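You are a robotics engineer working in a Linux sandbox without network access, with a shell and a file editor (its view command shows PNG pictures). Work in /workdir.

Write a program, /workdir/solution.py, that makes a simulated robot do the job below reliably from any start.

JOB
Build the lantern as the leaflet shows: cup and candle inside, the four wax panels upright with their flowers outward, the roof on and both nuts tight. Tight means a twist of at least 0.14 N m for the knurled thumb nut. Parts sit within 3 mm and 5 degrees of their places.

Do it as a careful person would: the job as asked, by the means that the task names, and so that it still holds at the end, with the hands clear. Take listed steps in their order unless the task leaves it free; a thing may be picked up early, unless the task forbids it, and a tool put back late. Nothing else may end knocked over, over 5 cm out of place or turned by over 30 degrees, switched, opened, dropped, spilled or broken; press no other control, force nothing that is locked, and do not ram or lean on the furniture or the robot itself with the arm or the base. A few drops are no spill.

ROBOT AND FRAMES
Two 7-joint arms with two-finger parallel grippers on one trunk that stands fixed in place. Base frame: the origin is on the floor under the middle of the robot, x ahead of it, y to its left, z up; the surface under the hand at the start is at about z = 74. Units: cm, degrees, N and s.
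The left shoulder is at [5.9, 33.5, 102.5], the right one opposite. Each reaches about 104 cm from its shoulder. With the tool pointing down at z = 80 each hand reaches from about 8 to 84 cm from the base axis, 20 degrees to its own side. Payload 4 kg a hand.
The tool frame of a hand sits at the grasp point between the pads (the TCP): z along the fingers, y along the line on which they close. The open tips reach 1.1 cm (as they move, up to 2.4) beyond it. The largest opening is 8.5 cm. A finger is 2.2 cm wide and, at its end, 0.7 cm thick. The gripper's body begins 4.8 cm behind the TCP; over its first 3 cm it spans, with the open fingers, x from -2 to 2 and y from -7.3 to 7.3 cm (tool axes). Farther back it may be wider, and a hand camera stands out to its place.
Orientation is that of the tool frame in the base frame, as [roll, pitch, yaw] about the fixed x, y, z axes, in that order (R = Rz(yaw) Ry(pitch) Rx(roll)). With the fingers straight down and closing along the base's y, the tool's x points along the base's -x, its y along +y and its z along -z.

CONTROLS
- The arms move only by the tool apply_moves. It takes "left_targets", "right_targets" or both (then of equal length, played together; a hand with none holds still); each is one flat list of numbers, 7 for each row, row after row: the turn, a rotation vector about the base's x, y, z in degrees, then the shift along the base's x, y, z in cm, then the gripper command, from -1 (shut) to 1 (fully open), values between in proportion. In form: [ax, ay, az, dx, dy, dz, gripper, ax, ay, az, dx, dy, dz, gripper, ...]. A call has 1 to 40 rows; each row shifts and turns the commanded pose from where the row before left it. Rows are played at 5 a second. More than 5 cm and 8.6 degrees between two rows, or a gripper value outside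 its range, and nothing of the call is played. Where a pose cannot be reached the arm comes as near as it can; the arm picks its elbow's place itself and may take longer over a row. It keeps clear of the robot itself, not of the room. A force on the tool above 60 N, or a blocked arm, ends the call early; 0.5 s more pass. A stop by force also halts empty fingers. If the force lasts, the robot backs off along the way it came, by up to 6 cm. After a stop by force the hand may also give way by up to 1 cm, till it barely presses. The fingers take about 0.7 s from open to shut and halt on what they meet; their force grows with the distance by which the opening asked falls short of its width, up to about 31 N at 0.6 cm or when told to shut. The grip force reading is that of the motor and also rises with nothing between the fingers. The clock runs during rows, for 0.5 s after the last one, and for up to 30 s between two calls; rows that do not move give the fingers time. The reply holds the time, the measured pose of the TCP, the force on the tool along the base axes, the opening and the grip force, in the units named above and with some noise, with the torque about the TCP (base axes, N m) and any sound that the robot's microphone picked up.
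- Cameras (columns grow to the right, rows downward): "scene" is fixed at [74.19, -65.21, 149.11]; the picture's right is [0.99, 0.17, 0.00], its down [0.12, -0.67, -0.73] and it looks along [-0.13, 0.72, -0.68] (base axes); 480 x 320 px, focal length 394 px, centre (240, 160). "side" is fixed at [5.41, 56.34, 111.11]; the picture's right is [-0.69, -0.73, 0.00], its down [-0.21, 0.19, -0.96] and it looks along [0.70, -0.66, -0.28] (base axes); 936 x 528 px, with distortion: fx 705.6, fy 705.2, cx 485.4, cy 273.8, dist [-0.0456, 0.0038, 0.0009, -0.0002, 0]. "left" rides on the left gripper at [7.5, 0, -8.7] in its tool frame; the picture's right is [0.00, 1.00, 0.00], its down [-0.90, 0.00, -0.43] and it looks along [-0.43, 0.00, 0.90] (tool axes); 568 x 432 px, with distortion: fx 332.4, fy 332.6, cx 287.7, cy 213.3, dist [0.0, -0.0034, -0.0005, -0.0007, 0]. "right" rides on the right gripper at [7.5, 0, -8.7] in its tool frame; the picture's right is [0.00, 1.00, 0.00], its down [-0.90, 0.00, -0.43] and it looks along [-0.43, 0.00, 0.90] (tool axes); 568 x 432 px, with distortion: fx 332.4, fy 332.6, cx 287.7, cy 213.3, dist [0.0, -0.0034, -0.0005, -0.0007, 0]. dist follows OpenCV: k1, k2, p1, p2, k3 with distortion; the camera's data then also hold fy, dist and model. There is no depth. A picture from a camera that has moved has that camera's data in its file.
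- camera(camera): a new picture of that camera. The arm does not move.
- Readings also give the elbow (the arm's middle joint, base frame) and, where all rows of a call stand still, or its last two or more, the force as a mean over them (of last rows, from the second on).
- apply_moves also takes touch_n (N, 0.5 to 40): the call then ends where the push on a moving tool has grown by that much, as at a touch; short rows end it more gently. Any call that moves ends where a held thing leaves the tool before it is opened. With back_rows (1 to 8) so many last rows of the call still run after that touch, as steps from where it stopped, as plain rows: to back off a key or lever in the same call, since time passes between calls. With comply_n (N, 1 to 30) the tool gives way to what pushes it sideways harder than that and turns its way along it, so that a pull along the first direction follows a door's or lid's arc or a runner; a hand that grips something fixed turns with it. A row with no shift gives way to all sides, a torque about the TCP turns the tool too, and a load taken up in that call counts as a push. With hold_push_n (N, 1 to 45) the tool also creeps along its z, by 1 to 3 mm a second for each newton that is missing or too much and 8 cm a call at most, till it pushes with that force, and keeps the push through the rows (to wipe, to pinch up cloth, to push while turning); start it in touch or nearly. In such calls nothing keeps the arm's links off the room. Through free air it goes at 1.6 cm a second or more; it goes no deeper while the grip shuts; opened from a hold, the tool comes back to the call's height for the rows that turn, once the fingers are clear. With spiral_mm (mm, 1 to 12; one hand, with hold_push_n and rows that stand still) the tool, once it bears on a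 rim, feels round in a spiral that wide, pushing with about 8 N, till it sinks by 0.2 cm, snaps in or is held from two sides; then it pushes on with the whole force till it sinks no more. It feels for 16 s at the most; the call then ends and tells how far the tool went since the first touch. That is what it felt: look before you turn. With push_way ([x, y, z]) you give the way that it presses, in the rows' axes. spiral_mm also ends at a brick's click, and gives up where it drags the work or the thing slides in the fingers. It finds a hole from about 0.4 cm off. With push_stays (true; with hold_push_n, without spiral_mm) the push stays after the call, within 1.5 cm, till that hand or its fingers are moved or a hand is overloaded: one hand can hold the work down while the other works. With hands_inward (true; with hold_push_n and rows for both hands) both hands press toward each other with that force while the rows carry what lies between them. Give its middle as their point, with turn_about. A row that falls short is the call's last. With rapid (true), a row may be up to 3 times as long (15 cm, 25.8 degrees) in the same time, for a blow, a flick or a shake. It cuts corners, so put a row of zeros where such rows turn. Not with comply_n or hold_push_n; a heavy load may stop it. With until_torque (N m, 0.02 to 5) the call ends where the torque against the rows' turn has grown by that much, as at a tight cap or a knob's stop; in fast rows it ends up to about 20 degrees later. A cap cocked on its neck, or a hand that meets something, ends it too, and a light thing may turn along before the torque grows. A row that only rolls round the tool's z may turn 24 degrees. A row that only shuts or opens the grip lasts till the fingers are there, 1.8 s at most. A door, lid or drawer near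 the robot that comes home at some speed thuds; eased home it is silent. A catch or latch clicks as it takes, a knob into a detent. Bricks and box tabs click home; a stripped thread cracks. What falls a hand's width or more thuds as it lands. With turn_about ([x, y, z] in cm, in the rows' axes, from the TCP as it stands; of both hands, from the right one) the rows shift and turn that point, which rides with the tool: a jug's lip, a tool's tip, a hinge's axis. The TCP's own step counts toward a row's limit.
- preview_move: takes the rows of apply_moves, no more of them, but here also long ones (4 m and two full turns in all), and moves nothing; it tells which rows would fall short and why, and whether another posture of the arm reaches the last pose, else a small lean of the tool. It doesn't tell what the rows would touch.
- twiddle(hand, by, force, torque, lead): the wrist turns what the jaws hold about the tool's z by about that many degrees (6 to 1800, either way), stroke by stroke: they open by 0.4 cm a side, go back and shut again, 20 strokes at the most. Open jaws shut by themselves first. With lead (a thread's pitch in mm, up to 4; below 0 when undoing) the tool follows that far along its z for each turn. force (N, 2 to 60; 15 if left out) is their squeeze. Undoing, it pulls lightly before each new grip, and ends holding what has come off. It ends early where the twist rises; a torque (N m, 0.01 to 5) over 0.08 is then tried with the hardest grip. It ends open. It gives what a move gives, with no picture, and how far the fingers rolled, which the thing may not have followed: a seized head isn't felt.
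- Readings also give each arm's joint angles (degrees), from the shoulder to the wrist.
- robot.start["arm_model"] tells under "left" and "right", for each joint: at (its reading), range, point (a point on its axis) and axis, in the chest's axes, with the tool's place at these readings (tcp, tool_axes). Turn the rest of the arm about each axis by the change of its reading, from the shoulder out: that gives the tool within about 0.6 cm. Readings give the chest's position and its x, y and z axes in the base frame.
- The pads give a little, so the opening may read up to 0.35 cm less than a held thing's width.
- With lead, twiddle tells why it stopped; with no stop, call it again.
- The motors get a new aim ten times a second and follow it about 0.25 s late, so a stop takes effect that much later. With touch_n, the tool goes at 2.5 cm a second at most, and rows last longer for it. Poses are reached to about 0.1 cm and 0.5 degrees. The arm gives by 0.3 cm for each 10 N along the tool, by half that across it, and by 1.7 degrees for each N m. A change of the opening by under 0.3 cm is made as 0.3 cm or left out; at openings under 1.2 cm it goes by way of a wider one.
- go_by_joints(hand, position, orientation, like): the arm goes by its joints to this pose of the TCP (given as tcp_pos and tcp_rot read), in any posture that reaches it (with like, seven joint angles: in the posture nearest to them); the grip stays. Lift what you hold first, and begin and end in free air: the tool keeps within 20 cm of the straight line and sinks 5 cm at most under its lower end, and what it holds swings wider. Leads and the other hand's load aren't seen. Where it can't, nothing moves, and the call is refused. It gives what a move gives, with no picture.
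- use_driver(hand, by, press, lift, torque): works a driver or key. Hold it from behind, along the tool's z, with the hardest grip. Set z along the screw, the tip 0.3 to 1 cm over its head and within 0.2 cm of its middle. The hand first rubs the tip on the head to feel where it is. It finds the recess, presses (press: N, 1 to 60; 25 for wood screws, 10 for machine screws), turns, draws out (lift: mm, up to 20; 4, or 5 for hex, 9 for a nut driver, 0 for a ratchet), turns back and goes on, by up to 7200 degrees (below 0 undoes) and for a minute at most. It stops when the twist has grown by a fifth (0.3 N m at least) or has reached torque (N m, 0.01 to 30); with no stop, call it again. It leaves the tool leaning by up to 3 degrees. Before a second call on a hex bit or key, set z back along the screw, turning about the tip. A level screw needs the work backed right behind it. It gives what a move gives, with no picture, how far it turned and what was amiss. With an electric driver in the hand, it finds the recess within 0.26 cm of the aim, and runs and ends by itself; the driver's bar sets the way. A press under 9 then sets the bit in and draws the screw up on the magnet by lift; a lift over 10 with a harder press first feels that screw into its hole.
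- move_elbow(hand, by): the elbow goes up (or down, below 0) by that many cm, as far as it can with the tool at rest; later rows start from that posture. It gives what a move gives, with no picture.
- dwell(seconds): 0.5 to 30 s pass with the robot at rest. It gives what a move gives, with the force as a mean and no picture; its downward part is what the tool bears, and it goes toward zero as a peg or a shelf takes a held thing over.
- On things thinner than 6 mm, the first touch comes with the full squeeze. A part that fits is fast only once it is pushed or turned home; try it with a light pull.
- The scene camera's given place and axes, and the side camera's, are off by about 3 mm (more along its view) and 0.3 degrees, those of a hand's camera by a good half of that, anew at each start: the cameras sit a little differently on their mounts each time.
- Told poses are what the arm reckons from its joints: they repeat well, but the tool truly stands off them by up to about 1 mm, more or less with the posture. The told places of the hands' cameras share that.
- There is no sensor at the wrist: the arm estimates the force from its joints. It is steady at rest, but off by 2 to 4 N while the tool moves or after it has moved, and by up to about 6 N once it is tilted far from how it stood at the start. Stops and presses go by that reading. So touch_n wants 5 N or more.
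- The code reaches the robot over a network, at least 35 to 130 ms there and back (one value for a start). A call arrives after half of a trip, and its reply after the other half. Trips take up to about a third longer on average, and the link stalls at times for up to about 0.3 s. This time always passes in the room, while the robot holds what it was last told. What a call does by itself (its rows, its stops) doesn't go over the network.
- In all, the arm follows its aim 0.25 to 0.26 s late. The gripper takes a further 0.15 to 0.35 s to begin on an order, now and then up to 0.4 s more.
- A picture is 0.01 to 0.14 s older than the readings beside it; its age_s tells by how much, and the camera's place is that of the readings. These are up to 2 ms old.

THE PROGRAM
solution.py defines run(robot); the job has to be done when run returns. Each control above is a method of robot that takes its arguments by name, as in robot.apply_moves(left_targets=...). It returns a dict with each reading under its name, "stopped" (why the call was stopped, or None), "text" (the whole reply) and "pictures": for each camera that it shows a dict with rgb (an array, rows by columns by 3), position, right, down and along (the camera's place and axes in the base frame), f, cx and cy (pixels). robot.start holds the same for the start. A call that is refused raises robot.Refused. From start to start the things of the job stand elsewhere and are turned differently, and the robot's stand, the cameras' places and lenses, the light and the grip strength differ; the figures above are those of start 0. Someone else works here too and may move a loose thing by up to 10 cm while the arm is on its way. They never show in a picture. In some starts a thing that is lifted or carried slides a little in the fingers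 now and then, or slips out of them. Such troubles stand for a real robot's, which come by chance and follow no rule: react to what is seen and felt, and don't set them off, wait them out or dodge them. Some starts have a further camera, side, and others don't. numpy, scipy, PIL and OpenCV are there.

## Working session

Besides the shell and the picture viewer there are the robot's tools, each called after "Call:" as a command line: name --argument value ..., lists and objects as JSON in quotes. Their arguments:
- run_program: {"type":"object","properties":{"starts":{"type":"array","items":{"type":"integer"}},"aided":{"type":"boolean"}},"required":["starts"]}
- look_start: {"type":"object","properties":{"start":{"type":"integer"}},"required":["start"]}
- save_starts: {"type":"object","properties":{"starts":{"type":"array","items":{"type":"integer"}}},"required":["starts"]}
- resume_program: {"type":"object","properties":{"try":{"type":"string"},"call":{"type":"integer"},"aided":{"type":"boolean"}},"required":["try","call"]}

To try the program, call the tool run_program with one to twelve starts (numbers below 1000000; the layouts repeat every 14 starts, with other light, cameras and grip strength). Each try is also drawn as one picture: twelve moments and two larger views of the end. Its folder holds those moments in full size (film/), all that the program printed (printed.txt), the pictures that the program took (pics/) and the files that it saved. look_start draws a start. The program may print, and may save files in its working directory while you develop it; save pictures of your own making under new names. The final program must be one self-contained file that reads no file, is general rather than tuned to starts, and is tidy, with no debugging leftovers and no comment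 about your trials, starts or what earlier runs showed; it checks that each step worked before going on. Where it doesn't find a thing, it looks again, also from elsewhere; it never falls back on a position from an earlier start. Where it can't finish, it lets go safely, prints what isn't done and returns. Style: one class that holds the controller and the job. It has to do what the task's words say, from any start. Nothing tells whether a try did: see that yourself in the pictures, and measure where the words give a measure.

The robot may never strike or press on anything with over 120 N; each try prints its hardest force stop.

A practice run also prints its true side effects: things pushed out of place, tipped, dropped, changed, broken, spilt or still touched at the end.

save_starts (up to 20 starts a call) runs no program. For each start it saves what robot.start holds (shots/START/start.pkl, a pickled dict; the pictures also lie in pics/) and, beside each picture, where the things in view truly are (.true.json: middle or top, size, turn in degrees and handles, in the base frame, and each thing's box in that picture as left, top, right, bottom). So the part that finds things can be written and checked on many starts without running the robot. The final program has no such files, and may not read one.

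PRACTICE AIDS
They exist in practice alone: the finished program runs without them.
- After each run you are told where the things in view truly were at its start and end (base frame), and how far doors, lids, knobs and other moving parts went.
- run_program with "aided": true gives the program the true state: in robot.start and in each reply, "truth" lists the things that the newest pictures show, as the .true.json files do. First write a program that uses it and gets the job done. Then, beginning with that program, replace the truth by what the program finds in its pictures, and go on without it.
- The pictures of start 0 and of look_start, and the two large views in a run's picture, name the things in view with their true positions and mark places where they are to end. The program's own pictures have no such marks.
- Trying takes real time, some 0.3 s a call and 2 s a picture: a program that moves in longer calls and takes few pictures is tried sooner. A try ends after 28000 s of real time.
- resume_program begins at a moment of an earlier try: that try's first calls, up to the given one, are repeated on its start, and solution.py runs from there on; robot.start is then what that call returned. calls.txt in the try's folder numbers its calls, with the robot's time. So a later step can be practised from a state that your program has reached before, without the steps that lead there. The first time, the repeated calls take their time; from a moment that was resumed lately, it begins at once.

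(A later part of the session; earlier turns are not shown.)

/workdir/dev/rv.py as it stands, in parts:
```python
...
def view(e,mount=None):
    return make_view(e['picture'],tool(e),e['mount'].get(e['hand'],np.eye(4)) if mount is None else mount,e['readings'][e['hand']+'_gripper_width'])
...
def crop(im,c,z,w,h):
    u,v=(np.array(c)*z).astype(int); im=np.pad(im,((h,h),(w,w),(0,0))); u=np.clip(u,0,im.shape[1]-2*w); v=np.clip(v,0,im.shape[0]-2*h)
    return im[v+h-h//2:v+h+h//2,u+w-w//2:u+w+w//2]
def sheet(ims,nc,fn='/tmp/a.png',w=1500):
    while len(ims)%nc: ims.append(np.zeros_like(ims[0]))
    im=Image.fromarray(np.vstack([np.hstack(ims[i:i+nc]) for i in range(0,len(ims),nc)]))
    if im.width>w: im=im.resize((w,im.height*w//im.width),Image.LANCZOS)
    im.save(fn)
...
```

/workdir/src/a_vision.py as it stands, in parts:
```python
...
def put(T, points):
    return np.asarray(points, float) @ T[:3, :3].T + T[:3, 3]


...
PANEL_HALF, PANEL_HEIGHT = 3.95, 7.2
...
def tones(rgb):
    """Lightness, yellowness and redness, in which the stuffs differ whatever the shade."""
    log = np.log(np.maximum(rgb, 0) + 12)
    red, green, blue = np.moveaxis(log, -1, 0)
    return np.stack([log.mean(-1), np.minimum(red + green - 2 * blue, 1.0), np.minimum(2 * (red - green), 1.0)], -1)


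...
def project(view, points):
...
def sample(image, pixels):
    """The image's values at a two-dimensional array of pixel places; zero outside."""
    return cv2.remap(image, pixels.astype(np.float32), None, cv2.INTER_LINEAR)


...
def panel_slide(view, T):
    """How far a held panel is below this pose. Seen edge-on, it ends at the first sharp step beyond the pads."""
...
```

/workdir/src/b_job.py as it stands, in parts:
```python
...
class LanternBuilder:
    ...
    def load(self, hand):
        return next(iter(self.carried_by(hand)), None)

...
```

```bash
cd /workdir && sed -n 361,720p src/b_job.py
```

```text
            starts = [raised(T, -drop) for drop in (0, 0.6, 1.2)]
            slide = T[2, 3] - best_fit([view], shape, starts, (0, 0.1, 0.5, 0, 0, turn), around, pads).T[2, 3]
        match = fit([view], shape, raised(T, -slide if abs(slide) > 0.2 else 0), slack, around, pads)
        if match.support < 0.4:
            raise Trouble(f'the {name} does not sit right in the fingers')
        self.record(name, match.T, hand)

    def inspect(self, hand, name, seat):
        """Checks from two places that a part which was just let go sits in its seat."""
        tool, middle = self.tool(hand), self.where('frame')[:3, 3]
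        side = np.sign(tool[:3, 1] @ (middle + toward(self.azimuth(hand, tool) + 180) - tool[:3, 3]))
        views = [self.look(hand)]
        self.travel(hand, raised(tool @ pose((0, 8 * side, 0)), max(self.free_level(hand) - tool[2, 3], 0)))
        views.append(self.look(hand))
        self.sight(views, 'frame')
        if not self.sight(views, name, 0.35):
            raise Trouble(f'the {name} does not show in its seat')
        if kind_of(name) == 'panel':
            self.face_panel(views, name)
        error = inv(seat) @ self.things[name].local
        centre = KINDS[kind_of(name)].height / 2 * UP
        if norm(put(error, centre) - centre) > 0.3 or norm(turn_of(error)) > 5:
            raise Trouble(f'the {name} does not sit as it should')

    def sight_stud(self, view, seat):
        """Corrects the lantern's place by its roof, and then by the stud of one seat."""
        before = self.where('roof')
        match = fit([view], KINDS['roof'].shape, before, (0.5, 0.5, 0, 0, 0, 2), self.shapes('roof'))
        if match.support < 0.4:
            raise Trouble('the lantern is no longer where it was')
        self.record('frame', match.T @ inv(before) @ self.where('frame'))
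        stud = self.where('frame') @ pose((*seat[:2, 3], 0))
        match = fit([view], STUD, stud, (0.15, 0.15, 0, 0, 0, 0), self.shapes('frame'), reaches=(5, 3, 2))
        if match.support > 0.5:
            self.record('frame', match.T @ inv(stud) @ self.where('frame'))

    def find_holes(self, hand):
        """Finds which corners of the held roof have the holes."""
        self.move(hand, self.within_reach(hand, raised(self.tool(hand), 3.0)), 1.0)
        view = self.look(hand)
        self.check_load(view, hand)
        roof = self.where('roof')
        contrast = spot_contrast(view, put(roof, at_height(POST * CORNERS, ROOF_PLATE / 2)), 0.12, 0.7)
        if contrast[1::2].max() > contrast[::2].max():
            self.record('roof', roof @ pose(turn=90 * UP), hand)

    # ------------------------------------------------------------ planning

    def grips(self, name, leans):
        """The poses in which the tool can hold a part."""
        part, T = PARTS[kind_of(name)], self.where(name)
        for lean, hold, heading in product(leans, part.holds, part.headings):
            sine = np.sin(np.radians(lean))
            tips = np.r_[hold, part.tips + 0.7 * sine] + 0.55 * (part.top - part.tips) * sine * toward(heading)
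            yield T @ drawn_back(downward(tips, heading, lean), tip_reach(part.width))

    def hover_over(self, name, grip, gap=3.0):
        """The pose behind a grip in which the finger tips stand clear of the part by a gap."""
        return drawn_back(grip, KINDS[kind_of(name)].height - PARTS[kind_of(name)].tips + gap)

    def strain(self, hand, T):
        """A cost that grows toward the arm's limits."""
        return (self.spin(hand, T) / 110) ** 4 + (max(norm(self.to_wrist(hand, T)) - 64, 0) / 5) ** 2

    def good_grips(self, name, leans=(0,)):
        """(cost, hand, grip) for each grip that a hand reaches without touching other things."""
        obstacles = joined(*self.shapes(name))
        opening = PARTS[kind_of(name)].width + 2 * FINGER_PLAY
        for grip in self.grips(name, leans):
            hover = self.hover_over(name, grip)
            hands = [hand for hand in HANDS if self.reaches(hand, grip, hover)]
            room = min(self.clearance(T, opening, obstacles) for T in (grip, hover)) if hands else 0
            cost = 3 * max(2.0 - room, 0) ** 2 + (180 - tilt_of(grip)) / 5
            yield from ((cost + self.strain(hand, grip), hand, grip) for hand in hands if room > 0.2)

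    def free_seats(self, name, turns=None):
        """The poses in the frame that a part may take: at the seat that it is in, or else at the empty ones."""
        part = PARTS[kind_of(name)]
        users = [[other for other in self.carried_by('frame') if kind_of(other) == kind_of(name)
                  and norm(self.things[other].local[:2, 3] - seat[:2, 3]) < 2] for seat in part.seats]
        wanted = [name] if [name] in users else []
        return [seat @ pose(turn=turn * UP) for seat, user in zip(part.seats, users) if user == wanted
                for turn in turns or part.turns]

    def crew(self, frame):
        """The hands that reach every seat of a frame that stands so."""
        return [hand for hand in HANDS if norm(frame[:2, 3] - self.shoulder[hand][:2]) <= FRAME_REACH]

    def ways_to_fit(self, name):
        """(cost, name, hand, grip, seat) for each way to take a part and seat it with one hand."""
        kind, frame = kind_of(name), self.where('frame')
        for cost, hand, grip in self.good_grips(name):
            hold = inv(self.where(name)) @ grip
            heading = bearing(hold[:3, 0])
            if hand not in self.crew(frame) or (kind == 'roof' and abs(wrap(4 * heading)) > 1):
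                continue
            if kind != 'panel':
                hold = pose(turn=-heading * UP) @ hold
            yield from ((cost + self.strain(hand, frame @ seat @ hold), name, hand, grip, seat)
                        for seat in self.free_seats(name))

    def gaps(self, name, points):
        """The distances, seen from above, between points and a thing on the table."""
        x, y, _ = np.moveaxis(put(inv(self.where(name)), points), -1, 0)
        half = {'frame': (5.7, 5.7), 'roof': (5.8, 5.8), 'block': (4.8, 9.2), 'leaflet': (21, 10)}.get(name)
        if half is None:
            return np.hypot(x, y) - KINDS[kind_of(name)].radius
        y = y - 10 * (name == 'leaflet')
        return np.hypot(np.maximum(abs(x) - half[0], 0), np.maximum(abs(y) - half[1], 0))

    def free_places(self, name):
        """Poses on the table, clear of the other things, where a thing can be set down; with their gaps."""
        kind = KINDS[kind_of(name)]
        rim = square_ring(5.8, 5.8, 8) if kind.period else circle(kind.radius, count=12)
        cover = at_height(np.r_[rim, 0.66 * rim, 0.33 * rim], 0.2)
        grid = floor_grid((66, 0), 40, 1.0)[..., :2].reshape(-1, 2)
        grid = grid[np.max(grid @ self.table[:, :2].T + self.table[:, 2], 1) < -max(kind.radius, 6.0)]
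        others = [other for other in self.carried_by(None) if other != name]
        for turn in (0, -14, 14, -28, 28, 45) if kind.period else (0,):
            turned = pose(turn=(bearing(self.where(name)[:3, 0]) + turn) * UP)
            points = at_height(grid, TABLE_Z)[:, None] + put(turned, cover)
            gaps = np.min([self.gaps(other, points) for other in others], (0, 2))
            yield from ((pose((*place, TABLE_Z)) @ turned, gap) for place, gap in zip(grid, gaps) if gap > 1.5)

    def lift_needed(self, name, goal):
        """How high a thing has to be lifted to pass straight to a goal."""
        start, kind = self.where(name), KINDS[kind_of(name)]
        rim = square_ring(5.8, 5.8, 8) if kind.period else circle(kind.radius, count=12)
        ends = [put(T, at_height(rim, 0)) for T in (start, goal)]
        path = np.linspace(*ends, 2 + int(norm(goal[:3, 3] - start[:3, 3]) / 1.5))[1:]
        met = [other for other in self.carried_by(None) if other != name and self.gaps(other, path).min() < 0.8]
        tops = [self.top_of(each) for other in met for each in (other, *self.carried_by(other))]
        return 1.5 + max(tops, default=TABLE_Z) - TABLE_Z

    def way_in(self, hand, carrier, seat):
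        """The poses of the load on its carrier on the way into a seat: the start, then stages of (way, force).

        A panel is a close fit between two posts, so it goes into the frame with one corner first.
        """
        name = self.load(hand)
        entry = BLOCK_TOP if carrier == 'block' else PARTS[kind_of(name)].entry
        depth = entry - seat[2, 3]
        home = [(raised(seat, min(depth, 0.3)), 0.4), (raised(seat, -0.45), 0.12)]
        if (kind_of(name), carrier) != ('panel', 'frame'):
            return raised(seat, depth + 0.3), [([(raised(seat, max(depth - 0.5, 0.3)), 0.15), *home], TOUCH)]
        side = np.sign((self.where('frame') @ seat)[:3, 0] @ (self.shoulder[hand] - self.where('frame')[:3, 3]))

        def tipped(outward, down, angle):
            crossing = pose((side * (PANEL_HALF + outward), 0, depth), (0, side * angle, 0))
            return seat @ crossing @ pose((-side * PANEL_HALF, 0, -down))

        return tipped(-0.17, -0.3, 8), [([(tipped(-0.17, 0.36, 8), 0.15)], TOUCH),
                                        ([(tipped(0.12, 0.36, 8), 0.1), (tipped(0.14, 0.95, 5), 0.15),
                                          (tipped(0, 1.4, 0), 0.15)], TOUCH + 2), (home, TOUCH + 3)]

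    # ------------------------------------------------------------ handling

    def pick(self, hand, name, grip):
        """Looks at a part from close by, takes it and checks that it is between the pads."""
        part = PARTS[kind_of(name)]
        hold = inv(self.where(name)) @ grip
        self.take_over(hand)
        self.travel(hand, self.hover_over(name, grip))
        self.set_fingers(hand, part.width + 2 * FINGER_PLAY)
        for doubt in (1.0, 0.3):
            before = self.where(name)
            seen = self.sight([self.look(hand)], name)
            if not seen or norm(self.where(name)[:3, 3] - before[:3, 3]) > doubt:
                raise Trouble(f'the {name} is no longer where it was')
            grip = self.where(name) @ hold
            if doubt == 1.0:
                self.move(hand, self.hover_over(name, grip, 1.5), 1.0)
        arrived = self.approach(hand, grip)
        if arrived:
            self.set_fingers(hand, 0)
        if not arrived or abs(self.opening(hand) - part.width + 0.05) > 0.25:
            self.let_go(hand, name)
            raise Trouble(f'the fingers missed the {name}')
        if self.things[name].carrier != 'frame':
            self.origin[kind_of(name)] = self.things[name]
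        error = inv(self.tool(hand)) @ grip
        centred = pose(error[:3, 3] * [1, 0, 1], turn_of(error) * [0, 1, 0])
        self.record(name, self.tool(hand) @ centred @ inv(hold), hand)

    def let_go(self, hand, name):
        """Opens the fingers and draws them clear of a part."""
        self.set_fingers(hand, PARTS[kind_of(name)].width + 2 * FINGER_PLAY)
        clear = self.within_reach(hand, self.hover_over(name, self.tool(hand)))
        self.play(hand, self.rows(hand, self.tool(hand), clear, 1.0) + self.still(hand))

    def set_down(self, hand, goal, lift):
        """Carries the load at a height to a pose on the table and leaves it there."""
        name = self.load(hand)
        end = goal @ inv(self.things[name].local)
        self.travel(hand, raised(end, lift), end[2, 3] + lift)
        self.feel(hand, [(raised(end, 0.6), 0.5), (raised(end, -0.3), 0.15)], 2 * TOUCH)
        if self.tool(hand)[2, 3] - end[2, 3] > 1.2:
            raise Trouble(f'something is in the way of the {name}')
        self.record(name, goal)
        self.let_go(hand, name)

    def shift(self, name, worth):
        """Moves a thing to the free place on the table that is best by worth(pose); None rules a place out."""
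        start = self.where(name)
        places = [(cost + 3 * max(3.5 - gap, 0) ** 2 + norm(T[:3, 3] - start[:3, 3])
                   + 0.05 * norm(turn_of(T @ inv(start))), T)
                  for T, gap in self.free_places(name) if (cost := worth(T)) is not None]
        places = [(cost + 2 * self.lift_needed(name, T), T) for cost, T in sorted(places, key=itemgetter(0))[:400]]
        grips = sorted(self.good_grips(name, (0, 10, 20, 30, 40, 50)), key=itemgetter(0))
        obstacles = joined(*self.shapes(name))
        opening = PARTS[kind_of(name)].width + 2 * FINGER_PLAY
        for (_, goal), (_, hand, grip) in product(sorted(places, key=itemgetter(0)), grips[:12]):
            end, lift = goal @ inv(start) @ grip, self.lift_needed(name, goal)
            if self.reaches(hand, end, raised(end, lift)) and self.clearance(end, opening, obstacles) > 1:
                self.pick(hand, name, grip)
                self.set_down(hand, goal, lift)
                return
        raise Trouble(f'there is no way to bring the {name} within reach')

    def seat(self, hand, carrier, seat):
        """Carries the load to a seat in the frame or the block and lowers it in, taking aim anew if it sticks."""
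        name = self.load(hand)
        kind = kind_of(name)
        rise = max(PARTS[kind].entry, POST_TOP) + 2.0 - seat[2, 3]
        aside = pose((-3.5 if kind == 'roof' else 0, 0, 0))
        for nudge in NUDGES:
            self.travel(hand, raised(self.where(carrier) @ seat @ inv(self.things[name].local), rise) @ aside)
            view = self.look(hand)
            self.check_load(view, hand)
            if kind == 'nut':
                self.sight_stud(view, seat)
            elif not self.sight([view], carrier):
                raise Trouble(f'the {carrier} is no longer where it was')
            hold = self.things[name].local
            aim = pose(self.tool(hand)[:3, :2] @ nudge) @ self.where(carrier)
            start, stages = self.way_in(hand, carrier, seat)
            self.move(hand, raised(aim @ seat @ inv(hold), rise - 0.3))
            if self.approach(hand, aim @ start @ inv(hold), hold[:3, 3]):
                for way, force in stages:
                    if self.feel(hand, [(aim @ T @ inv(hold), pace) for T, pace in way], force):
                        break
            if self.where(name)[2, 3] - (aim @ seat)[2, 3] < np.clip(start[2, 3] - seat[2, 3] - 1.4, 0.2, 1.3):
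                return
            self.move(hand, raised(self.tool(hand), (aim @ start)[2, 3] - self.where(name)[2, 3]), 0.5)
        raise Trouble(f'the {name} does not go into its seat')

    def put_back(self, hand):
        """Returns the load to where it was taken from."""
        name = self.load(hand)
        origin = self.origin[kind_of(name)]
        if origin.carrier is None:
            self.set_down(hand, origin.local, self.free_level(hand) - self.tool(hand)[2, 3]
                          + self.where(name)[2, 3] - TABLE_Z)
        else:
            self.seat(hand, origin.carrier, origin.local)
            self.things[name] = origin
            self.let_go(hand, name)

    def tighten(self, hand):
        """Runs a nut down its stud and tells whether it came to rest with the twist that the job asks for."""
        def resists(angle, torque):
            stopped = self.order('twiddle', hand=hand, by=angle, force=20.0, torque=torque, lead=NUT_PITCH)
            self.finger_order[hand] = 2 * self.opening(hand) / FULL_OPENING - 1
            return 'torque' in (stopped or '')

        part = PARTS['nut']
        slide = self.tool(hand)[2, 3] - (TABLE_Z + part.seats[0][2, 3] + part.tips + tip_reach(part.width))
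        if slide > 0.25:
            self.set_fingers(hand, part.width + FINGER_PLAY)
            self.move(hand, raised(self.tool(hand), -slide), 0.2)
        return any(resists(1800.0, SNUG) and (resists(120.0, TIGHT) or resists(60.0, SNUG)) for _ in range(6))

    # ------------------------------------------------------------ the job

    def ready_frame(self):
        """Moves the frame nearer if no hand reaches all round it, and calibrates the hands that do."""
        def worth(T):
            hands = [hand for hand in HANDS if norm(T[:2, 3] - self.shoulder[hand][:2]) < FRAME_REACH - 0.7]
            serving = [hand for hand in hands if norm(self.where('block')[:2, 3] - self.shoulder[hand][:2]) < 62]
            return 10 * (2 - len(hands)) if serving else None

        if not self.done and worth(self.where('frame')) is None:
            self.shift('frame', worth)
        for hand in self.crew(self.where('frame')):
            if hand not in self.calibrated:
                self.calibrate(hand)

    def fetch(self, name):
        """Sets a part down where a hand that works at the frame can take it."""
        def worth(T):
            return 0 if any(norm(T[:2, 3] - self.shoulder[hand][:2]) < 67 for hand in hands) else None

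        hands = self.crew(self.where('frame'))
        self.shift(name, worth)

    def install(self, names):
        """Takes the handiest of some like parts to its place in the frame, or else fetches one nearer."""
        ways = [way for name in names if name in self.things for way in self.ways_to_fit(name)]
        if not ways:
            self.fetch(names[0])
            return
        _, name, hand, grip, seat = cheapest(ways)
        kind, threaded = kind_of(name), self.on_stud(name)
        self.pick(hand, name, grip)
        if not KINDS[kind].period:
            self.record(name, pose(self.where(name)[:3, 3], bearing(grip[:3, 0]) * UP), hand)
        if kind == 'roof':
            self.find_holes(hand)
            _, seat = cheapest((self.strain(hand, self.where('frame') @ each @ inv(self.things[name].local)), each)
                               for each in self.free_seats(name))
        if not threaded:
            self.seat(hand, 'frame', seat)
        if kind == 'nut':
            seat = pose((*seat[:2, 3], POST_TOP + ROOF_PLATE))
        self.record(name, self.where('frame') @ seat, 'frame')
        tight = kind != 'nut' or self.tighten(hand)
        self.let_go(hand, name)
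        if not tight:
            raise Trouble(f'the {name} does not get tight')
        self.inspect(hand, name, seat)
        self.record(name, self.where('frame') @ seat, 'frame')
        self.done.append(name)

    def empty_hands(self):
        for hand in HANDS:
            if self.load(hand):
                self.put_back(hand)

    def build(self):
        for _ in range(SETBACKS):
            try:
                self.empty_hands()
                self.survey()
                self.ready_frame()
                while self.next_parts():
                    self.install(self.next_parts())
                break
            except (Trouble, self.robot.Refused) as trouble:
                print(f'Setback: {trouble}.')
        try:
            self.empty_hands()
            self.park_both()
        except (Trouble, self.robot.Refused) as trouble:
            print(f'The hands could not be put away: {trouble}.')
        undone = [name for step in STEPS for name in step if name not in self.done]
        print('Not done: ' + ', '.join(undone) + '.' if undone else 'The lantern is built.')


def run(robot):
    LanternBuilder(robot).build()
```

```bash
cd /workdir && cat dev/harness.py dev/rv.py dev/t_slide.py dev/summ.py dev/t_fp.py dev/lg.sh
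```

```text
# ---- dev harness (not part of the final program)
import pickle, traceback, time as _time
np.set_printoptions(suppress=True, linewidth=200, precision=2)
_LOG = open('log.txt', 'w'); _VIEWS = []; _B = [None]; _N = [0]
_SH={'lantern frame':'frame','candle cup':'cup','votive candle':'candle','flower wax panel':'panel','lantern roof':'roof','knurled thumb nut':'nut','slotted panel block':'block','lantern leaflet':'leaflet'}
def _w(*a):
    print(*a, file=_LOG); _LOG.flush()
def _f(a):
    if isinstance(a, np.ndarray) and a.shape == (4, 4):
        return f'<{a[:3,3]} y{bearing(a[:3,0]):.1f} t{min(tilt_of(a),180-tilt_of(a)):.1f}>'
    if isinstance(a, Record): return 'rec'
    if isinstance(a, (list, tuple)) and a and isinstance(a[0], Record): return f'{len(a)} recs'
    if isinstance(a, float): return f'{a:.2f}'
    if callable(a): return 'fn'
    return str(a)
_fit0 = fit
def fit(views, shape, T, slack, *a, **k):
    r = _fit0(views, shape, T, slack, *a, **k)
    kind = next((n for n, q in KINDS.items() if q.shape is shape), 'other')
    _w(f'      fit {kind} sup {r.support:.2f} n {r.count} d {r.T[:3,3]-T[:3,3]} r {turn_of(r.T@inv(T))} -> {_f(r.T)}')
    return r
_fm0 = fit_mount
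def fit_mount(*a):
    r = _fm0(*a); _w(f'      mount sup {r.support:.2f} {r.mount[:3,3]} {turn_of(r.mount)} frame {_f(r.T)}'); return r
class _Robot:
    def __init__(s, robot): s._r = robot; s.start = robot.start
    def __getattr__(s, name):
        f = getattr(s._r, name)
        if not callable(f) or name == 'Refused': return f
        def g(**k):
            r = f(**k); _N[0] += 1
            if name == 'camera':
                b = _B[0]; tr = r.get('truth') or []
                tr = tr['things'] if isinstance(tr, dict) else tr
                _VIEWS.append(dict(hand=k['camera'], picture=r['pictures'][k['camera']], readings={q: v for q, v in b.readings.items() if q not in ('pictures', 'truth')},
                                   things={n: b.where(n) for n in b.things}, carriers={n: t.carrier for n, t in b.things.items()}, mount=dict(b.mount), truth=tr, call=_N[0]))
                _w(f'    #{_N[0]} VIEW {len(_VIEWS)-1}', ' '.join(f"{_SH.get(t['name'])}{t['centre']}y{t['yaw']:.0f}" + (f"t{t['tilt']}" if t.get('tilt') else '') for t in tr))
            else:
                h = k.get('hand') or ('left' if 'left_targets' in k else 'right')
                n = len(k.get(h + '_targets', [])) // 7
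                if h + '_tcp_pos' in r:
                    _w(f"    #{_N[0]} {name[:5]} {h[0]} n{n} t{r['clock']} p{r[h+'_tcp_pos']} r{r[h+'_tcp_rot']} F{r[h+'_wrist_force']} w{r[h+'_gripper_width']} g{r[h+'_gripper_force']} J3,7 {r[h+'_joint angles'][2]},{r[h+'_joint angles'][6]}", 'TOUCH' if 'as was asked' in (r['stopped'] or '') else (r['stopped'] or '')[:250], f"L{_f(_B[0].where(_B[0].load(h)) if 0 else pose(r[h+'_tcp_pos'], Rotation.from_euler('xyz', r[h+'_tcp_rot'], degrees=True).as_rotvec(degrees=True)) @ _B[0].things[_B[0].load(h)].local)}" if _B[0].load(h) else '')
                extra = [l for l in r['text'].split('\n') if not l.startswith(('left_', 'right_', 'clock', 'chest', 'stopped in row', 'left joints', 'right joints'))]
                if extra: _w('        TEXT', ' | '.join(extra)[:900])
            return r
        return g
def _trace(name):
    f = getattr(LanternBuilder, name)
    def g(self, *a, **k):
        _w(f'  > {name}', *[_f(x) for x in a])
        try: r = f(self, *a, **k)
        except Trouble as e:
            _w(f'  ! {name}: {e}'); raise
        if r is not None and not isinstance(r, (list, Record)): _w(f'  < {name}', _f(r))
        return r
    setattr(LanternBuilder, name, g)
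for _n in ('survey', 'pick', 'shift', 'seat', 'install', 'let_go', 'tighten', 'ready_frame', 'calibrate', 'put_back', 'inspect', 'set_down', 'right_up', 'tumble'):
    if hasattr(LanternBuilder, _n): _trace(_n)
SETBACKS = 5
_ps0 = panel_slide
def panel_slide(*a):
    r = _ps0(*a); _w(f'      slide {r:.2f}'); return r
_fs0 = flower_share
def flower_share(*a):
    r = _fs0(*a); _w(f'      flowers side {a[2]} {r[0]:.2f} area {r[1]:.0f}'); return r
_insp = LanternBuilder.inspect
def _inspect(self, hand, name, seat):
    try: _insp(self, hand, name, seat)
    finally:
        if name in self.things:
            er = inv(seat) @ self.things[name].local; c = KINDS[kind_of(name)].height / 2 * UP
            _w(f'  INSPECT {name} {put(er, c) - c} {turn_of(er)}')
LanternBuilder.inspect = _inspect
def _verdict(robot):
    seen = {}
    for cam in ('scene',):
        tr = robot.camera(camera=cam).get('truth') or []
        tr = tr['things'] if isinstance(tr, dict) else tr
    _w('FINAL', ' '.join(f"{_SH.get(t['name'])}{t['centre']}y{t['yaw']:.0f}" + (f"t{t['tilt']}" if t.get('tilt') else '') for t in tr))
def run(robot):
    b = _B[0] = LanternBuilder(_Robot(robot)); t = _time.process_time()
    try: b.build()
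    except Exception:
        _w(traceback.format_exc()); print(traceback.format_exc()[-400:])
    _verdict(robot)
    _w('END', b.done, 'cpu', _time.process_time() - t, {n: _f(b.where(n)) for n in b.things})
    for v in _VIEWS:
        v['picture'] = dict(v['picture']); v['picture']['rgb'] = cv2.imencode('.png', v['picture']['rgb'])[1]
    pickle.dump(_VIEWS, open('views.pkl', 'wb'))
"""helpers to replay logged views"""
import sys,pickle,json,glob; sys.path.insert(0,'/workdir/dev')
import sol as S
from sol import *
from PIL import Image
np.set_printoptions(suppress=True,linewidth=170,precision=3)
def load(run):
    d=sorted(glob.glob(f'/workdir/runs/{run}*'))[0]
    V=pickle.load(open(d+'/views.pkl','rb'))
    for e in V: e['picture']['rgb']=cv2.imdecode(e['picture']['rgb'],1)
    return V
def tool(e):
    h=e['hand']; T=pose(e['readings'][h+'_tcp_pos']); T[:3,:3]=Rotation.from_euler('xyz',e['readings'][h+'_tcp_rot'],degrees=True).as_matrix(); return T
def view(e,mount=None):
    return make_view(e['picture'],tool(e),e['mount'].get(e['hand'],np.eye(4)) if mount is None else mount,e['readings'][e['hand']+'_gripper_width'])
def shapes(e,*but): return [moved(KINDS[kind_of(n)].shape,T) for n,T in e['things'].items() if n not in but]
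def overlay(v,items,z=2,gain=1.0):
    im=cv2.resize(np.clip(v.rgb*gain,0,255).astype(np.uint8),None,fx=z,fy=z,interpolation=cv2.INTER_CUBIC)
    for shape,around in items:
        l=outline(v,shape,around); e,f=find_edges(v,l,2)
        for p,q,ok in zip(l.pixels,e,f):
            cv2.circle(im,tuple(np.round(((p+.5)*z-.5)*16).astype(int)),16,(0,255,0) if ok and norm(p-q)<.8 else (255,0,0),-1,cv2.LINE_AA,4)
    return im
def crop(im,c,z,w,h):
    u,v=(np.array(c)*z).astype(int); im=np.pad(im,((h,h),(w,w),(0,0))); u=np.clip(u,0,im.shape[1]-2*w); v=np.clip(v,0,im.shape[0]-2*h)
    return im[v+h-h//2:v+h+h//2,u+w-w//2:u+w+w//2]
def sheet(ims,nc,fn='/tmp/a.png',w=1500):
    while len(ims)%nc: ims.append(np.zeros_like(ims[0]))
    im=Image.fromarray(np.vstack([np.hstack(ims[i:i+nc]) for i in range(0,len(ims),nc)]))
    if im.width>w: im=im.resize((w,im.height*w//im.width),Image.LANCZOS)
    im.save(fn)
def raw(V,idx,nc=3,w=1500):
    ims=[]
    for i in idx:
        im=V[i]['picture']['rgb'].copy(); cv2.putText(im,str(i),(4,22),0,.8,(255,255,0),2); ims.append(im)
    sheet(ims,nc,w=w)
if __name__=='__main__':
    raw(load(sys.argv[1]),[int(a) for a in sys.argv[2].split(',')],int(sys.argv[3]) if len(sys.argv)>3 else 3)
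from t_held import *
import os
if not os.path.exists('/tmp/pan.pkl'):
  D=[]
  for d in sorted(glob.glob('/workdir/runs/01[045]*')):
    try: L=list(held(d.split('/')[-1]))
    except Exception: continue
    for V,i,e,n,c,t in L:
        if kind_of(n)!='panel' or t is None: continue
        v=view(e); T=e['things'][n]; pads=v.tool@pose((0,0,1.2))
        T=fit([v],KINDS['panel'].shape,T,(0.05,0.03,0,0.2,1.5,0.1),shapes(e,n),pads).T
        v.tones=None
        D.append((d[-3:],i,v,T,put(T,[0,0,3.6])[2]-t['centre'][2]))
  pickle.dump(D,open('/tmp/pan.pkl','wb'))
D=pickle.load(open('/tmp/pan.pkl','rb'))
def steps_of(view,T,W,wd):
    drops = np.arange(1.8, -0.6, -0.02)
    far = -PANEL_HALF * np.sign(T[:3, 0] @ (view.T[:3, 3] - T[:3, 3]))
    corners = put(inv(view.tool)@T, [(far,0,PANEL_HEIGHT-drop) for drop in drops])*[1,0,1]
    corners = put(view.tool, corners+np.linspace(-wd,wd,7)[:,None,None]*[0,1,0])
    profile = tones(sample(view.rgb, project(view, corners)).mean(0))*W
    sharp, broad = [gaussian_filter1d(profile, width, 0, 1, mode='nearest') for width in (2.5, 8)]
    return drops,norm(sharp,axis=1)-norm(broad,axis=1)
for W,wd in (((1,1,1),.12),((1,2,1),.12),((1,2,1),.15)):
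    pk=[];nz=[];err=[]
    for r,i,v,T,true in D:
        dr,st=steps_of(v,T,W,wd); near=abs(dr-true)<.2; pk.append(st[near].max()); pre=dr>true+.4; nz.append(st[pre].max() if pre.any() else 0)
        first=np.argmax(st>0.45*st.max()); err.append(dr[first+st[first:first+12].argmax()]-true)
    pk,nz,err=map(np.array,(pk,nz,err)); o=np.argsort(pk/np.maximum(nz,1e-4))[:5]
    print(W,wd,'peak min',np.sort(pk)[:5],'noise max',np.sort(nz)[-5:],'worst',[(D[k][0],D[k][1],round(pk[k]/nz[k],1)) for k in o]); print('  err',np.sort(err)[[0,1,2,len(err)//2,-3,-2,-1]])
import sys,glob,re
for d in sorted(sum([glob.glob(f'/workdir/runs/{a}*') for a in sys.argv[1:]],[])):
    L=open(d+'/log.txt').read().split('\n'); out=[]; cur=None; low=[]
    for i,l in enumerate(L):
        if l.startswith('  > seat'): cur=[prev,0,None]; out.append(cur)
        if l.startswith('  > pick'): prev=l.split()[3][:4]+l.split()[2][0].upper()
        if l.startswith('  > shift'): out.append(['SHIFT-'+l.split()[2][:4],-1,None])
        if l.startswith('  > survey'): out.append(['SURVEY',-1,None]); cur=None
        if l.startswith('  > let_go') or l.startswith('  > tighten'): cur=None
        if cur and 'VIEW' in l: cur[1]+=1
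        m=re.search(r'L<\[ *\S+ +\S+ +(\S+) *\]',l)
        if cur and m: cur[2]=m.group(1)
        m=re.search(r'fit (\w+) sup (\S+) n (\d+)',l)
        if m and float(m.group(2))<0.6 and not any('VIEW' not in q and 'fit' not in q for q in []): low.append(f'{m.group(1)[:4]}{m.group(2)}')
        if l.startswith('  ! ') and not L[i-1].startswith('  ! '): out.append(['!!'+l[4:70],-1,None])
        if 'heard' in l: out.append(['HEARD'+l.split('heard:')[1][:12],-1,None])
    print(d.split('/')[-1],' '.join(a+(f'x{n}' if n>1 else '')+(f'@{z[1:]}' if z else '') for a,n,z in out),'| low:',*low[:12])
from rv import *
def builder(e):
    b=object.__new__(LanternBuilder); b.things={}; b.done=[]; b.readings=e['readings']; b.mount=e['mount']
    for n,T in e['things'].items():
        if e['carriers'][n] is None: b.record(n,T)
    for n,T in e['things'].items():
        if e['carriers'][n] is not None: b.record(n,T,e['carriers'][n])
    return b
if __name__=='__main__':
  for run,a,z in (('014_start217',25,35),('014_start215',25,29)):
    V=load(run); views=[view(e) for e in V[a:z]]; b=builder(V[z])
    print(run,{n:b.where(n)[:3,3] for n in b.things if 'panel' in n})
    print([(t['centre'],t['yaw'],t.get('tilt')) for t in V[z-1]['truth']+V[a]['truth'] if 'wax' in t['name']])
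    slots=[b.where('block')@pose((0,y,SLOT_FLOOR)) for y in SLOTS]
    colour,zz,points=KINDS['panel'].probes[0]
    for T in slots:
        print(T[:3,3],[round(evidence(vs,colour,put(T,at_height(points,zz))[None]).mean(),2) for vs in (views[:4],views)])
#!/bin/sh
# lg.sh RUNPREFIX  : compact log
sed -e 's/\(VIEW [0-9]*\) .*/\1/' -e 's/  */ /g' -e 's/, /,/g' /workdir/runs/$1*/log.txt
```

```bash
cd /workdir && cat dev/t_held.py; grep -n "slide\|VIEW 3[5-9]\|  ! " runs/015_start230/log.txt | cut -c1-330 | head -50
```

```text
from rv import *
SH={'lantern frame':'frame','candle cup':'cup','votive candle':'candle','flower wax panel':'panel','lantern roof':'roof','knurled thumb nut':'nut'}
def held(run):
    V=load(run)
    for i,e in enumerate(V):
        n=[n for n,c in e['carriers'].items() if c==e['hand']]
        if not n: continue
        n=n[0]; k=kind_of(n); T=e['things'][n]; c=put(T,[0,0,KINDS[k].height/2])
        tr=[t for t in e['truth'] if SH.get(t['name'])==k and norm(np.array(t['centre'])-c)<4]
        yield V,i,e,n,c,(tr[0] if tr else None)
if __name__=='__main__':
  for run in sys.argv[1:]:
    for d in sorted(glob.glob(f'/workdir/runs/{run}*')):
      print(d[-12:],end=': ')
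      for V,i,e,n,c,t in held(d.split('/')[-1]):
        if t is None: print(i,n,'?',end=' | '); continue
        l=put(inv(tool(e)),t['centre']); print(f"{i}{n[:3]}{n[-1] if ' ' in n else ''} {l[0]:.2f},{l[1]:.2f},{l[2]:.2f} t{t.get('tilt')}",end=' | ')
      print()
51:  ! pick: the cup is no longer where it was
52:  ! shift: the cup is no longer where it was
53:  ! install: the cup is no longer where it was
200:      slide -0.00
244:      slide 0.60
276:    #139 VIEW 35 frame[59.8, 3.0, 79.0]y-142 cup[59.9, 3.0, 76.0]y108 candle[59.9, 2.9, 77.8]y60 panel[56.4, 0.2, 79.0]y-52 panel[62.6, -0.5, 79.0]y38 panel[52.1, 15.5, 78.2]y-37 panel[55.0, 19.4, 78.2]y-37 roof[74.1, -11.3, 76.3]y-90 nut[52.6, -15.1, 74.8]y-120 nut[66.5, -23.7, 74.8]y-75 block[50.7, 13.6, 75.0]y-37 leaflet[
287:    #146 VIEW 36 frame[59.8, 3.0, 79.0]y-142 cup[59.9, 3.0, 76.0]y108 candle[59.9, 2.9, 77.8]y60 panel[56.4, 0.2, 79.0]y-52 panel[62.6, -0.5, 79.0]y38 panel[57.0, 6.4, 88.3]y-142 panel[55.0, 19.4, 78.2]y-37 roof[74.1, -11.3, 76.3]y-90 nut[52.6, -15.1, 74.8]y-120 nut[66.5, -23.7, 74.8]y-75 block[50.7, 13.6, 75.0]y-37 leaflet[
289:      slide 1.36
301:    #156 VIEW 37 frame[59.8, 3.0, 79.0]y-142 cup[59.9, 3.0, 76.0]y108 candle[59.9, 2.9, 77.8]y60 panel[56.4, 0.2, 79.0]y-52 panel[62.6, -0.5, 79.0]y38 panel[57.0, 6.4, 89.7]y-142t3 panel[55.0, 19.4, 78.2]y-37 roof[74.1, -11.3, 76.3]y-90 nut[52.6, -15.1, 74.8]y-120 nut[66.5, -23.7, 74.8]y-75 block[50.7, 13.6, 75.0]y-37 leafle
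303:      slide 1.68
315:    #166 VIEW 38 frame[59.8, 3.0, 79.0]y-142 cup[59.9, 3.0, 76.0]y108 candle[59.9, 2.9, 77.8]y60 panel[56.4, 0.2, 79.0]y-52 panel[62.6, -0.5, 79.0]y38 panel[57.0, 6.3, 91.4]y-142t5 panel[55.0, 19.4, 78.2]y-37 roof[74.1, -11.3, 76.3]y-90 nut[52.6, -15.1, 74.8]y-120 nut[66.5, -23.7, 74.8]y-75 block[50.7, 13.6, 75.0]y-37 leafle
317:      slide 1.04
319:  ! seat: the panel 2 does not sit right in the fingers
320:  ! install: the panel 2 does not sit right in the fingers
324:    #168 VIEW 39 frame[59.8, 3.0, 79.0]y-142 cup[59.9, 3.0, 76.0]y108 candle[59.9, 2.9, 77.8]y60 panel[56.4, 0.2, 79.0]y-52 panel[62.6, -0.5, 79.0]y38 panel[52.3, 15.4, 91.4]y-37t5 panel[55.0, 19.4, 78.2]y-37 roof[74.1, -11.3, 76.3]y-90 nut[52.6, -15.1, 74.8]y-120 nut[66.5, -23.7, 74.8]y-75 block[50.7, 13.6, 75.0]y-37 leafle
326:      slide 1.70
369:  ! pick: the panel 2 is no longer where it was
370:  ! install: the panel 2 is no longer where it was
402:  ! pick: the panel 2 is no longer where it was
403:  ! install: the panel 2 is no longer where it was
440:  ! pick: the panel 2 is no longer where it was
441:  ! install: the panel 2 is no longer where it was
```

```bash
cd /workdir && rm -f /tmp/pan.pkl && cd dev && time python t_slide.py
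```

```text
Traceback (most recent call last):
  File "/workdir/dev/t_slide.py", line 27, in <module>
    dr,st=steps_of(v,T,W,wd); near=abs(dr-true)<.2; pk.append(st[near].max()); pre=dr>true+.4; nz.append(st[pre].max() if pre.any() else 0)
                                                              ~~~~~~~~~~~~^^
ValueError: zero-size array to reduction operation maximum which has no identity

real	0m11.411s
user	0m10.388s
sys	0m0.953s
```

```bash
cd /workdir/dev && cat > t_slide3.py <<'E'
from t_held import *
D=pickle.load(open('/tmp/pan.pkl','rb'))
ims=[]
for r,i,v,T,true in D:
    s=panel_slide(v,T)
    if abs(s-true)>0.15 or (r=='230'): 
        print(r,i,round(true,2),round(s,2))
    if r=='230' and i<=36 or (r in('220',) and len(ims)<3):
        far = -PANEL_HALF * np.sign(T[:3, 0] @ (v.T[:3, 3] - T[:3, 3]))
        im=cv2.resize(np.clip(v.rgb,0,255).astype(np.uint8),None,fx=4,fy=4,interpolation=cv2.INTER_CUBIC)
        for d,c in ((true,(0,255,0)),(s,(255,0,0))):
            p=project(v,put(T,[(far,0,PANEL_HEIGHT-d)]))[0]; q=((p+.5)*4).astype(int)
            cv2.line(im,(q[0]+30,q[1]),(q[0]+60,q[1]),c,2)
        p=project(v,put(T,[(far,0,PANEL_HEIGHT-0.6)]))[0]
        c=crop(im,p,4,250,600).copy(); cv2.putText(c,f'{r} {i}',(4,22),0,.8,(255,255,0),2); ims.append(c)
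sheet(ims,6)
print(len(D))
E
python t_slide3.py
```

```text
210 49 1.04 0.88
210 58 0.17 0.02
221 33 0.5 0.28
221 38 0.71 0.56
230 26 0.03 -0.0
230 31 0.65 0.6
230 36 0.01 1.36
230 37 -1.38 1.68
230 38 -3.11 1.04
230 39 -3.08 1.7
110
```

View /tmp/a.png

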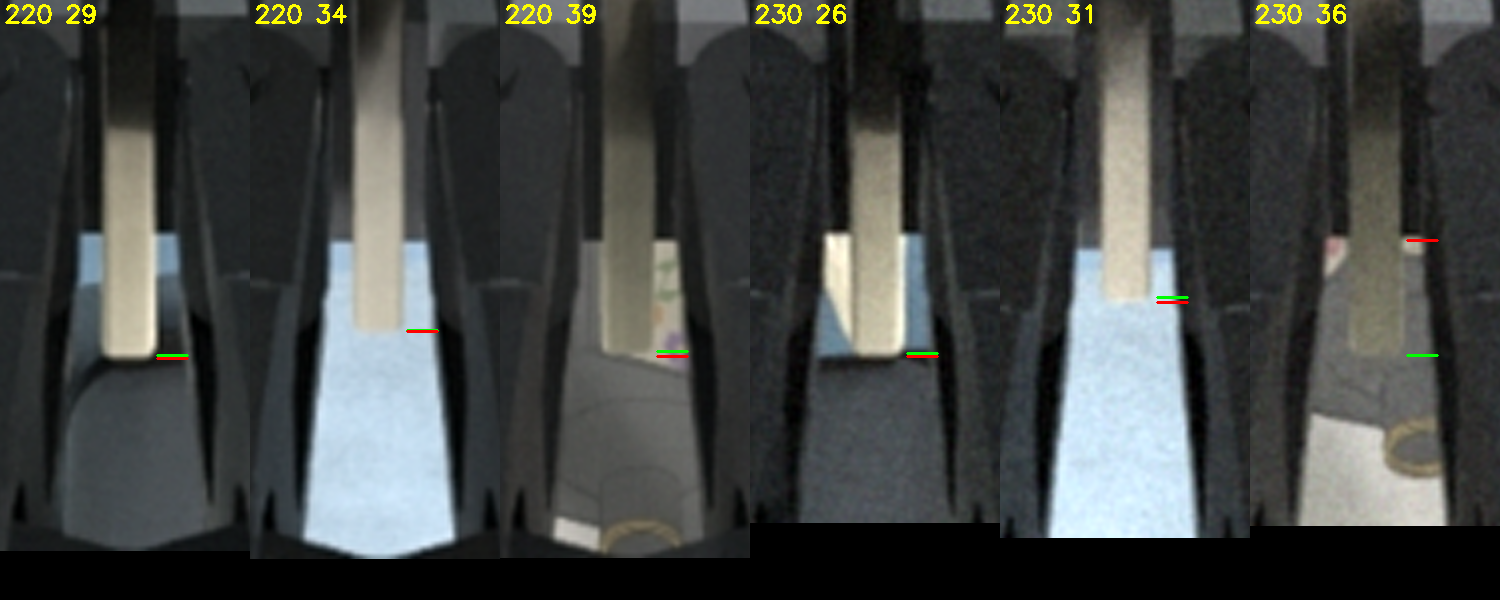

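```bash
cd /workdir/dev && cat > t_slide4.py <<'E'
from t_held import *
D=[d for d in pickle.load(open('/tmp/pan.pkl','rb')) if d[4]>-0.5]
drops = np.arange(1.8, -0.6, -0.02)
def prof(view,T,ys,W):
    far = -PANEL_HALF * np.sign(T[:3, 0] @ (view.T[:3, 3] - T[:3, 3]))
    corners = put(inv(view.tool)@T, [(far,0,PANEL_HEIGHT-drop) for drop in drops])*[1,0,1]
    corners = put(view.tool, corners+np.asarray(ys)[:,None,None]*[0,1,0])
    return tones(sample(view.rgb, project(view, corners)).mean(0))*W
def A(v,T,W=(1,2,1)):
    p=prof(v,T,np.linspace(-.12,.12,7),W)
    s,b=[gaussian_filter1d(p,w,0,1,mode='nearest') for w in (2.5,8)]
    return norm(s,axis=1)-norm(b,axis=1)
def B(v,T,W=(0.5,3,1),w=4):
    p=prof(v,T,np.linspace(-.15,.15,9),W)
    return norm(gaussian_filter1d(p,w,0,1,mode='nearest'),axis=1)
def C(v,T,W=(1,3,1),w=5):
    # the strip stands out from its flanks before the step and not after it
    p=prof(v,T,np.linspace(-.15,.15,9),W); l=prof(v,T,np.linspace(-.48,-.36,3),W); r=prof(v,T,np.linspace(.36,.48,3),W)
    g=lambda a,o=0: gaussian_filter1d(a,w,0,o,mode='nearest')
    return norm(g(p,1),axis=1)-0.5*np.minimum(norm(g(l,1),axis=1),norm(g(r,1),axis=1))
for name,f in (('A',A),('B',B),('B1',lambda v,T:B(v,T,(0.2,3,0),5)),('C',C)):
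    pk=[];nz=[];af=[]
    for r,i,v,T,true in D:
        st=f(v,T); near=abs(drops-true)<.25; pk.append(st[near].max()); pre=drops>true+.45; nz.append(st[pre].max() if pre.any() else 0); post=drops<true-.45; af.append(st[post].max() if post.any() else 0)
    pk,nz,af=map(np.array,(pk,nz,af)); o=np.argsort(pk)[:6]; o2=np.argsort(-nz)[:6]
    print(name,'peaks',[(D[k][0],D[k][1],round(pk[k]*100,2),round(nz[k]*100,2)) for k in o]); print('   noise',[(D[k][0],D[k][1],round(pk[k]*100,2),round(nz[k]*100,2)) for k in o2])
print(np.round(sorted(d[4] for d in D),2))
E
python t_slide4.py | sed 's/np.float..//g'; python t_held.py 015 | tr '|' '\n' | grep -v "tNone\|t0" | head -20
```

```text
A peaks [('210', 52, (1.98), (0.86)), ('210', 53, (2.37), (1.0)), ('230', 36, (2.53), (1.45)), ('210', 49, (2.83), (1.22)), ('210', 51, (2.9), (1.16)), ('210', 48, (3.0), (0.65))]
   noise [('210', 56, (6.87), (1.67)), ('230', 36, (2.53), (1.45)), ('210', 49, (2.83), (1.22)), ('213', 30, (4.75), (1.22)), ('210', 51, (2.9), (1.16)), ('210', 40, (7.75), (1.1))]
B peaks [('210', 52, (4.91), (0.91)), ('210', 53, (5.0), (1.18)), ('230', 36, (5.56), (1.16)), ('210', 51, (6.04), (0.93)), ('210', 48, (6.14), (0.72)), ('225', 34, (6.18), (0.48))]
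   noise [('210', 49, (6.5), (1.52)), ('213', 30, (6.19), (1.34)), ('210', 53, (5.0), (1.18)), ('230', 36, (5.56), (1.16)), ('213', 34, (18.94), (1.14)), ('211', 36, (6.43), (1.13))]
B1 peaks [('210', 53, (4.39), (0.85)), ('210', 52, (4.43), (0.7)), ('230', 36, (4.84), (0.6)), ('213', 30, (5.02), (1.0)), ('225', 34, (5.02), (0.31)), ('211', 36, (5.16), (0.9))]
   noise [('210', 49, (5.65), (1.17)), ('213', 30, (5.02), (1.0)), ('213', 34, (15.92), (0.97)), ('213', 22, (15.31), (0.94)), ('211', 36, (5.16), (0.9)), ('210', 53, (4.39), (0.85))]
C peaks [('211', 39, (2.37), (0.13)), ('211', 38, (2.39), (0.32)), ('210', 52, (2.47), (0.37)), ('210', 53, (2.62), (0.57)), ('211', 41, (2.7), (0.41)), ('211', 40, (3.08), (0.11))]
   noise [('213', 30, (5.88), (0.87)), ('210', 49, (4.47), (0.72)), ('213', 22, (15.69), (0.67)), ('211', 36, (6.01), (0.64)), ('210', 50, (4.45), (0.64)), ('227', 56, (15.65), (0.62))]
[-0.07 -0.07 -0.06 -0.06 -0.06 -0.05 -0.05 -0.04 -0.03 -0.03 -0.02 -0.02 -0.02 -0.02 -0.01 -0.01 -0.01 -0.01 -0.01 -0.01 -0.   -0.   -0.   -0.   -0.   -0.    0.    0.
  0.    0.01  0.01  0.01  0.01  0.01  0.01  0.01  0.01  0.01  0.01  0.02  0.02  0.02  0.03  0.03  0.03  0.03  0.03  0.04  0.04  0.04  0.05  0.06  0.07  0.1   0.1   0.14
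  0.15  0.16  0.17  0.17  0.17  0.22  0.25  0.27  0.27  0.28  0.31  0.33  0.33  0.37  0.39  0.41  0.42  0.43  0.43  0.46  0.46  0.47  0.5   0.5   0.51  0.51  0.51  0.53
  0.53  0.54  0.54  0.56  0.57  0.6   0.6   0.61  0.61  0.65  0.65  0.65  0.66  0.7   0.71  0.73  0.76  0.78  0.82  0.88  0.92  1.04  1.08]
 52roo 0.09,0.07,2.55 t1 
 
 33pan3 0.01,-0.01,3.96 t1 
 38pan4 0.03,-0.09,4.17 t1 
 
 63roo -0.09,0.01,2.34 t1 
 76nut1 -0.07,0.08,2.01 t1 
 
 42roo 0.07,-0.05,2.30 t1 
 
 57pan1 -0.05,0.06,3.96 t1 
 
 
 43pan1 0.06,0.10,3.44 t1 
 51roo -0.05,0.07,2.25 t2 
 52roo -0.02,0.07,2.28 t1 
 
 68roo -0.04,-0.05,2.29 t1 
 78nut1 0.05,-0.09,2.00 t1 
 
```

```bash
cd /workdir && for d in runs/01[045]*; do grep -B3 -m5 "! .*slipped" $d/log.txt | grep -B3 -m1 "slipped" | grep "#" | tail -2 | cut -c1-330 | sed "s/^/$(basename $d | cut -c10-) /"; done; cat runs/015_start229/printed.txt | head; ls runs/015_start229 runs/015_start229/film
```

```text
210     #305 apply l n1 t515.4 p[57.07, 23.49, 92.67] r[-179.6, -1.8, -39.1] F[1.2, -0.5, -1.8] w0.48 g36.7 J3,7 -11.4,23.4  L<[57.19 23.42 84.41] y-39.1 t0.2>
210     #306 apply l n15 t517.0 p[57.09, 23.52, 89.97] r[-179.6, -1.8, -39.1] F[1.5, -0.8, -0.1] w0.0 g32.5 J3,7 -11.2,23.1 stopped in row 6 (left hand): the held thing left the tool; the commanded pose is now the measured one L<[57.21 23.45 81.71] y-39.1 t0.2>
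211     #90 apply l n1 t158.5 p[45.73, 6.58, 82.01] r[180.0, 0.0, -36.8] F[0.5, -0.8, 0.3] w0.52 g22.4 J3,7 -11.3,-5.4  
211     #91 apply l n12 t160.4 p[48.02, 3.64, 93.4] r[-179.9, 0.2, -38.7] F[-1.1, -0.1, -0.2] w0.0 g20.3 J3,7 -13.3,-2.8 stopped in row 7 (left hand): the held thing left the tool; the commanded pose is now the measured one L<[48.    3.67 85.99] y-38.9 t0.2>
215     #111 apply r n1 t175.2 p[46.32, 7.48, 81.95] r[-179.8, -0.3, 117.2] F[0.3, -0.4, 1.0] w0.48 g39.8 J3,7 -28.9,54.2  
215     #112 apply r n24 t176.6 p[46.3, 7.38, 91.27] r[-179.8, -0.3, 117.1] F[0.9, -1.0, -0.7] w0.0 g34.8 J3,7 -31.2,56.9 stopped in row 5 (right hand): the held thing left the tool; the commanded pose is now the measured one L<[46.33  7.32 83.92] y-62.8 t0.0>
217     #94 apply l n1 t166.7 p[47.19, 15.62, 82.08] r[179.9, -0.2, -54.5] F[-1.1, 0.7, 3.3] w0.48 g39.7 J3,7 -15.2,19.8  
217     #95 apply l n13 t168.0 p[47.18, 15.64, 92.07] r[-180.0, -0.4, -54.5] F[0.2, 2.1, -0.5] w0.0 g34.2 J3,7 -18.1,23.0 stopped in row 5 (left hand): the held thing left the tool; the commanded pose is now the measured one L<[47.18 15.66 84.59] y-54.7 t0.2>
220     #101 apply l n1 t168.8 p[51.69, 19.24, 81.63] r[180.0, 0.1, -57.2] F[-0.5, -2.1, -0.6] w0.48 g26.4 J3,7 -12.9,30.2  
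220     #102 apply l n11 t170.3 p[51.7, 19.23, 90.99] r[180.0, 0.0, -57.1] F[-1.1, -1.2, -0.5] w0.0 g21.2 J3,7 -15.0,32.5 stopped in row 5 (left hand): the held thing left the tool; the commanded pose is now the measured one L<[51.71 19.21 83.96] y-57.1 t0.1>
226     #152 apply r n31 t260.5 p[49.49, 13.0, 93.05] r[-179.8, 0.1, 127.1] F[-1.7, 1.2, -1.9] w0.0 g29.0 J3,7 -28.7,69.5 stopped in row 7 (right hand): the held thing left the tool; the commanded pose is now the measured one L<[49.49 12.97 85.97] y-52.9 t0.2>
227     #132 apply r n1 t239.1 p[51.6, 14.3, 81.62] r[179.8, -0.1, -27.9] F[1.5, -0.7, 0.6] w0.48 g35.3 J3,7 0.7,-73.6  
227     #133 apply r n15 t240.6 p[51.6, 14.19, 90.93] r[179.8, -0.1, -27.9] F[-0.1, 0.8, 1.1] w0.0 g30.0 J3,7 1.0,-73.5 stopped in row 5 (right hand): the held thing left the tool; the commanded pose is now the measured one L<[51.64 14.14 83.91] y-27.9 t0.2>
228     #36 apply l n1 t75.0 p[60.78, 7.59, 82.2] r[179.9, 0.3, -52.4] F[-0.4, -0.1, 2.0] w1.6 g22.9 J3,7 -14.0,19.5  
228     #37 apply l n5 t76.3 p[56.83, 10.74, 83.73] r[-179.6, 0.0, -52.4] F[0.7, 0.1, 1.8] w0.0 g18.3 J3,7 -14.5,19.3 stopped in row 5 (left hand): the held thing left the tool; the commanded pose is now the measured one L<[63.04  9.98 75.58] y127.6 t0.5>
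229     #27 apply r n1 t55.8 p[74.55, -13.48, 77.13] r[179.9, -9.9, 14.8] F[-0.4, 0.0, 2.7] w4.4 g30.6 J3,7 -8.9,-6.1  
229     #28 apply r n5 t57.6 p[69.82, -15.13, 78.63] r[-180.0, -10.0, 15.3] F[-0.7, -1.0, 2.6] w1.76 g2.1 J3,7 -10.5,-7.9 stopped in row 5 (right hand): the held thing left the tool; the commanded pose is now the measured one L<[ 70.04 -15.07  75.5 ] y0.3 t0.1>
Setback: the cup slipped out of the fingers.
Setback: the cup is no longer where it was.
Setback: the nut 1 slipped out of the fingers.
Setback: the nut 1 was not found.
Setback: the nut 1 was not found.
Not done: nut 1.
runs/015_start229:
calls.txt
film
film.png
log.txt
pics
printed.txt
solution.py
views.pkl

runs/015_start229/film:
00_0s.png
01_25s.png
02_54s.png
03_83s.png
04_111s.png
05_141s.png
06_181s.png
07_230s.png
08_288s.png
09_360s.png
10_579s.png
11_679s.png
```

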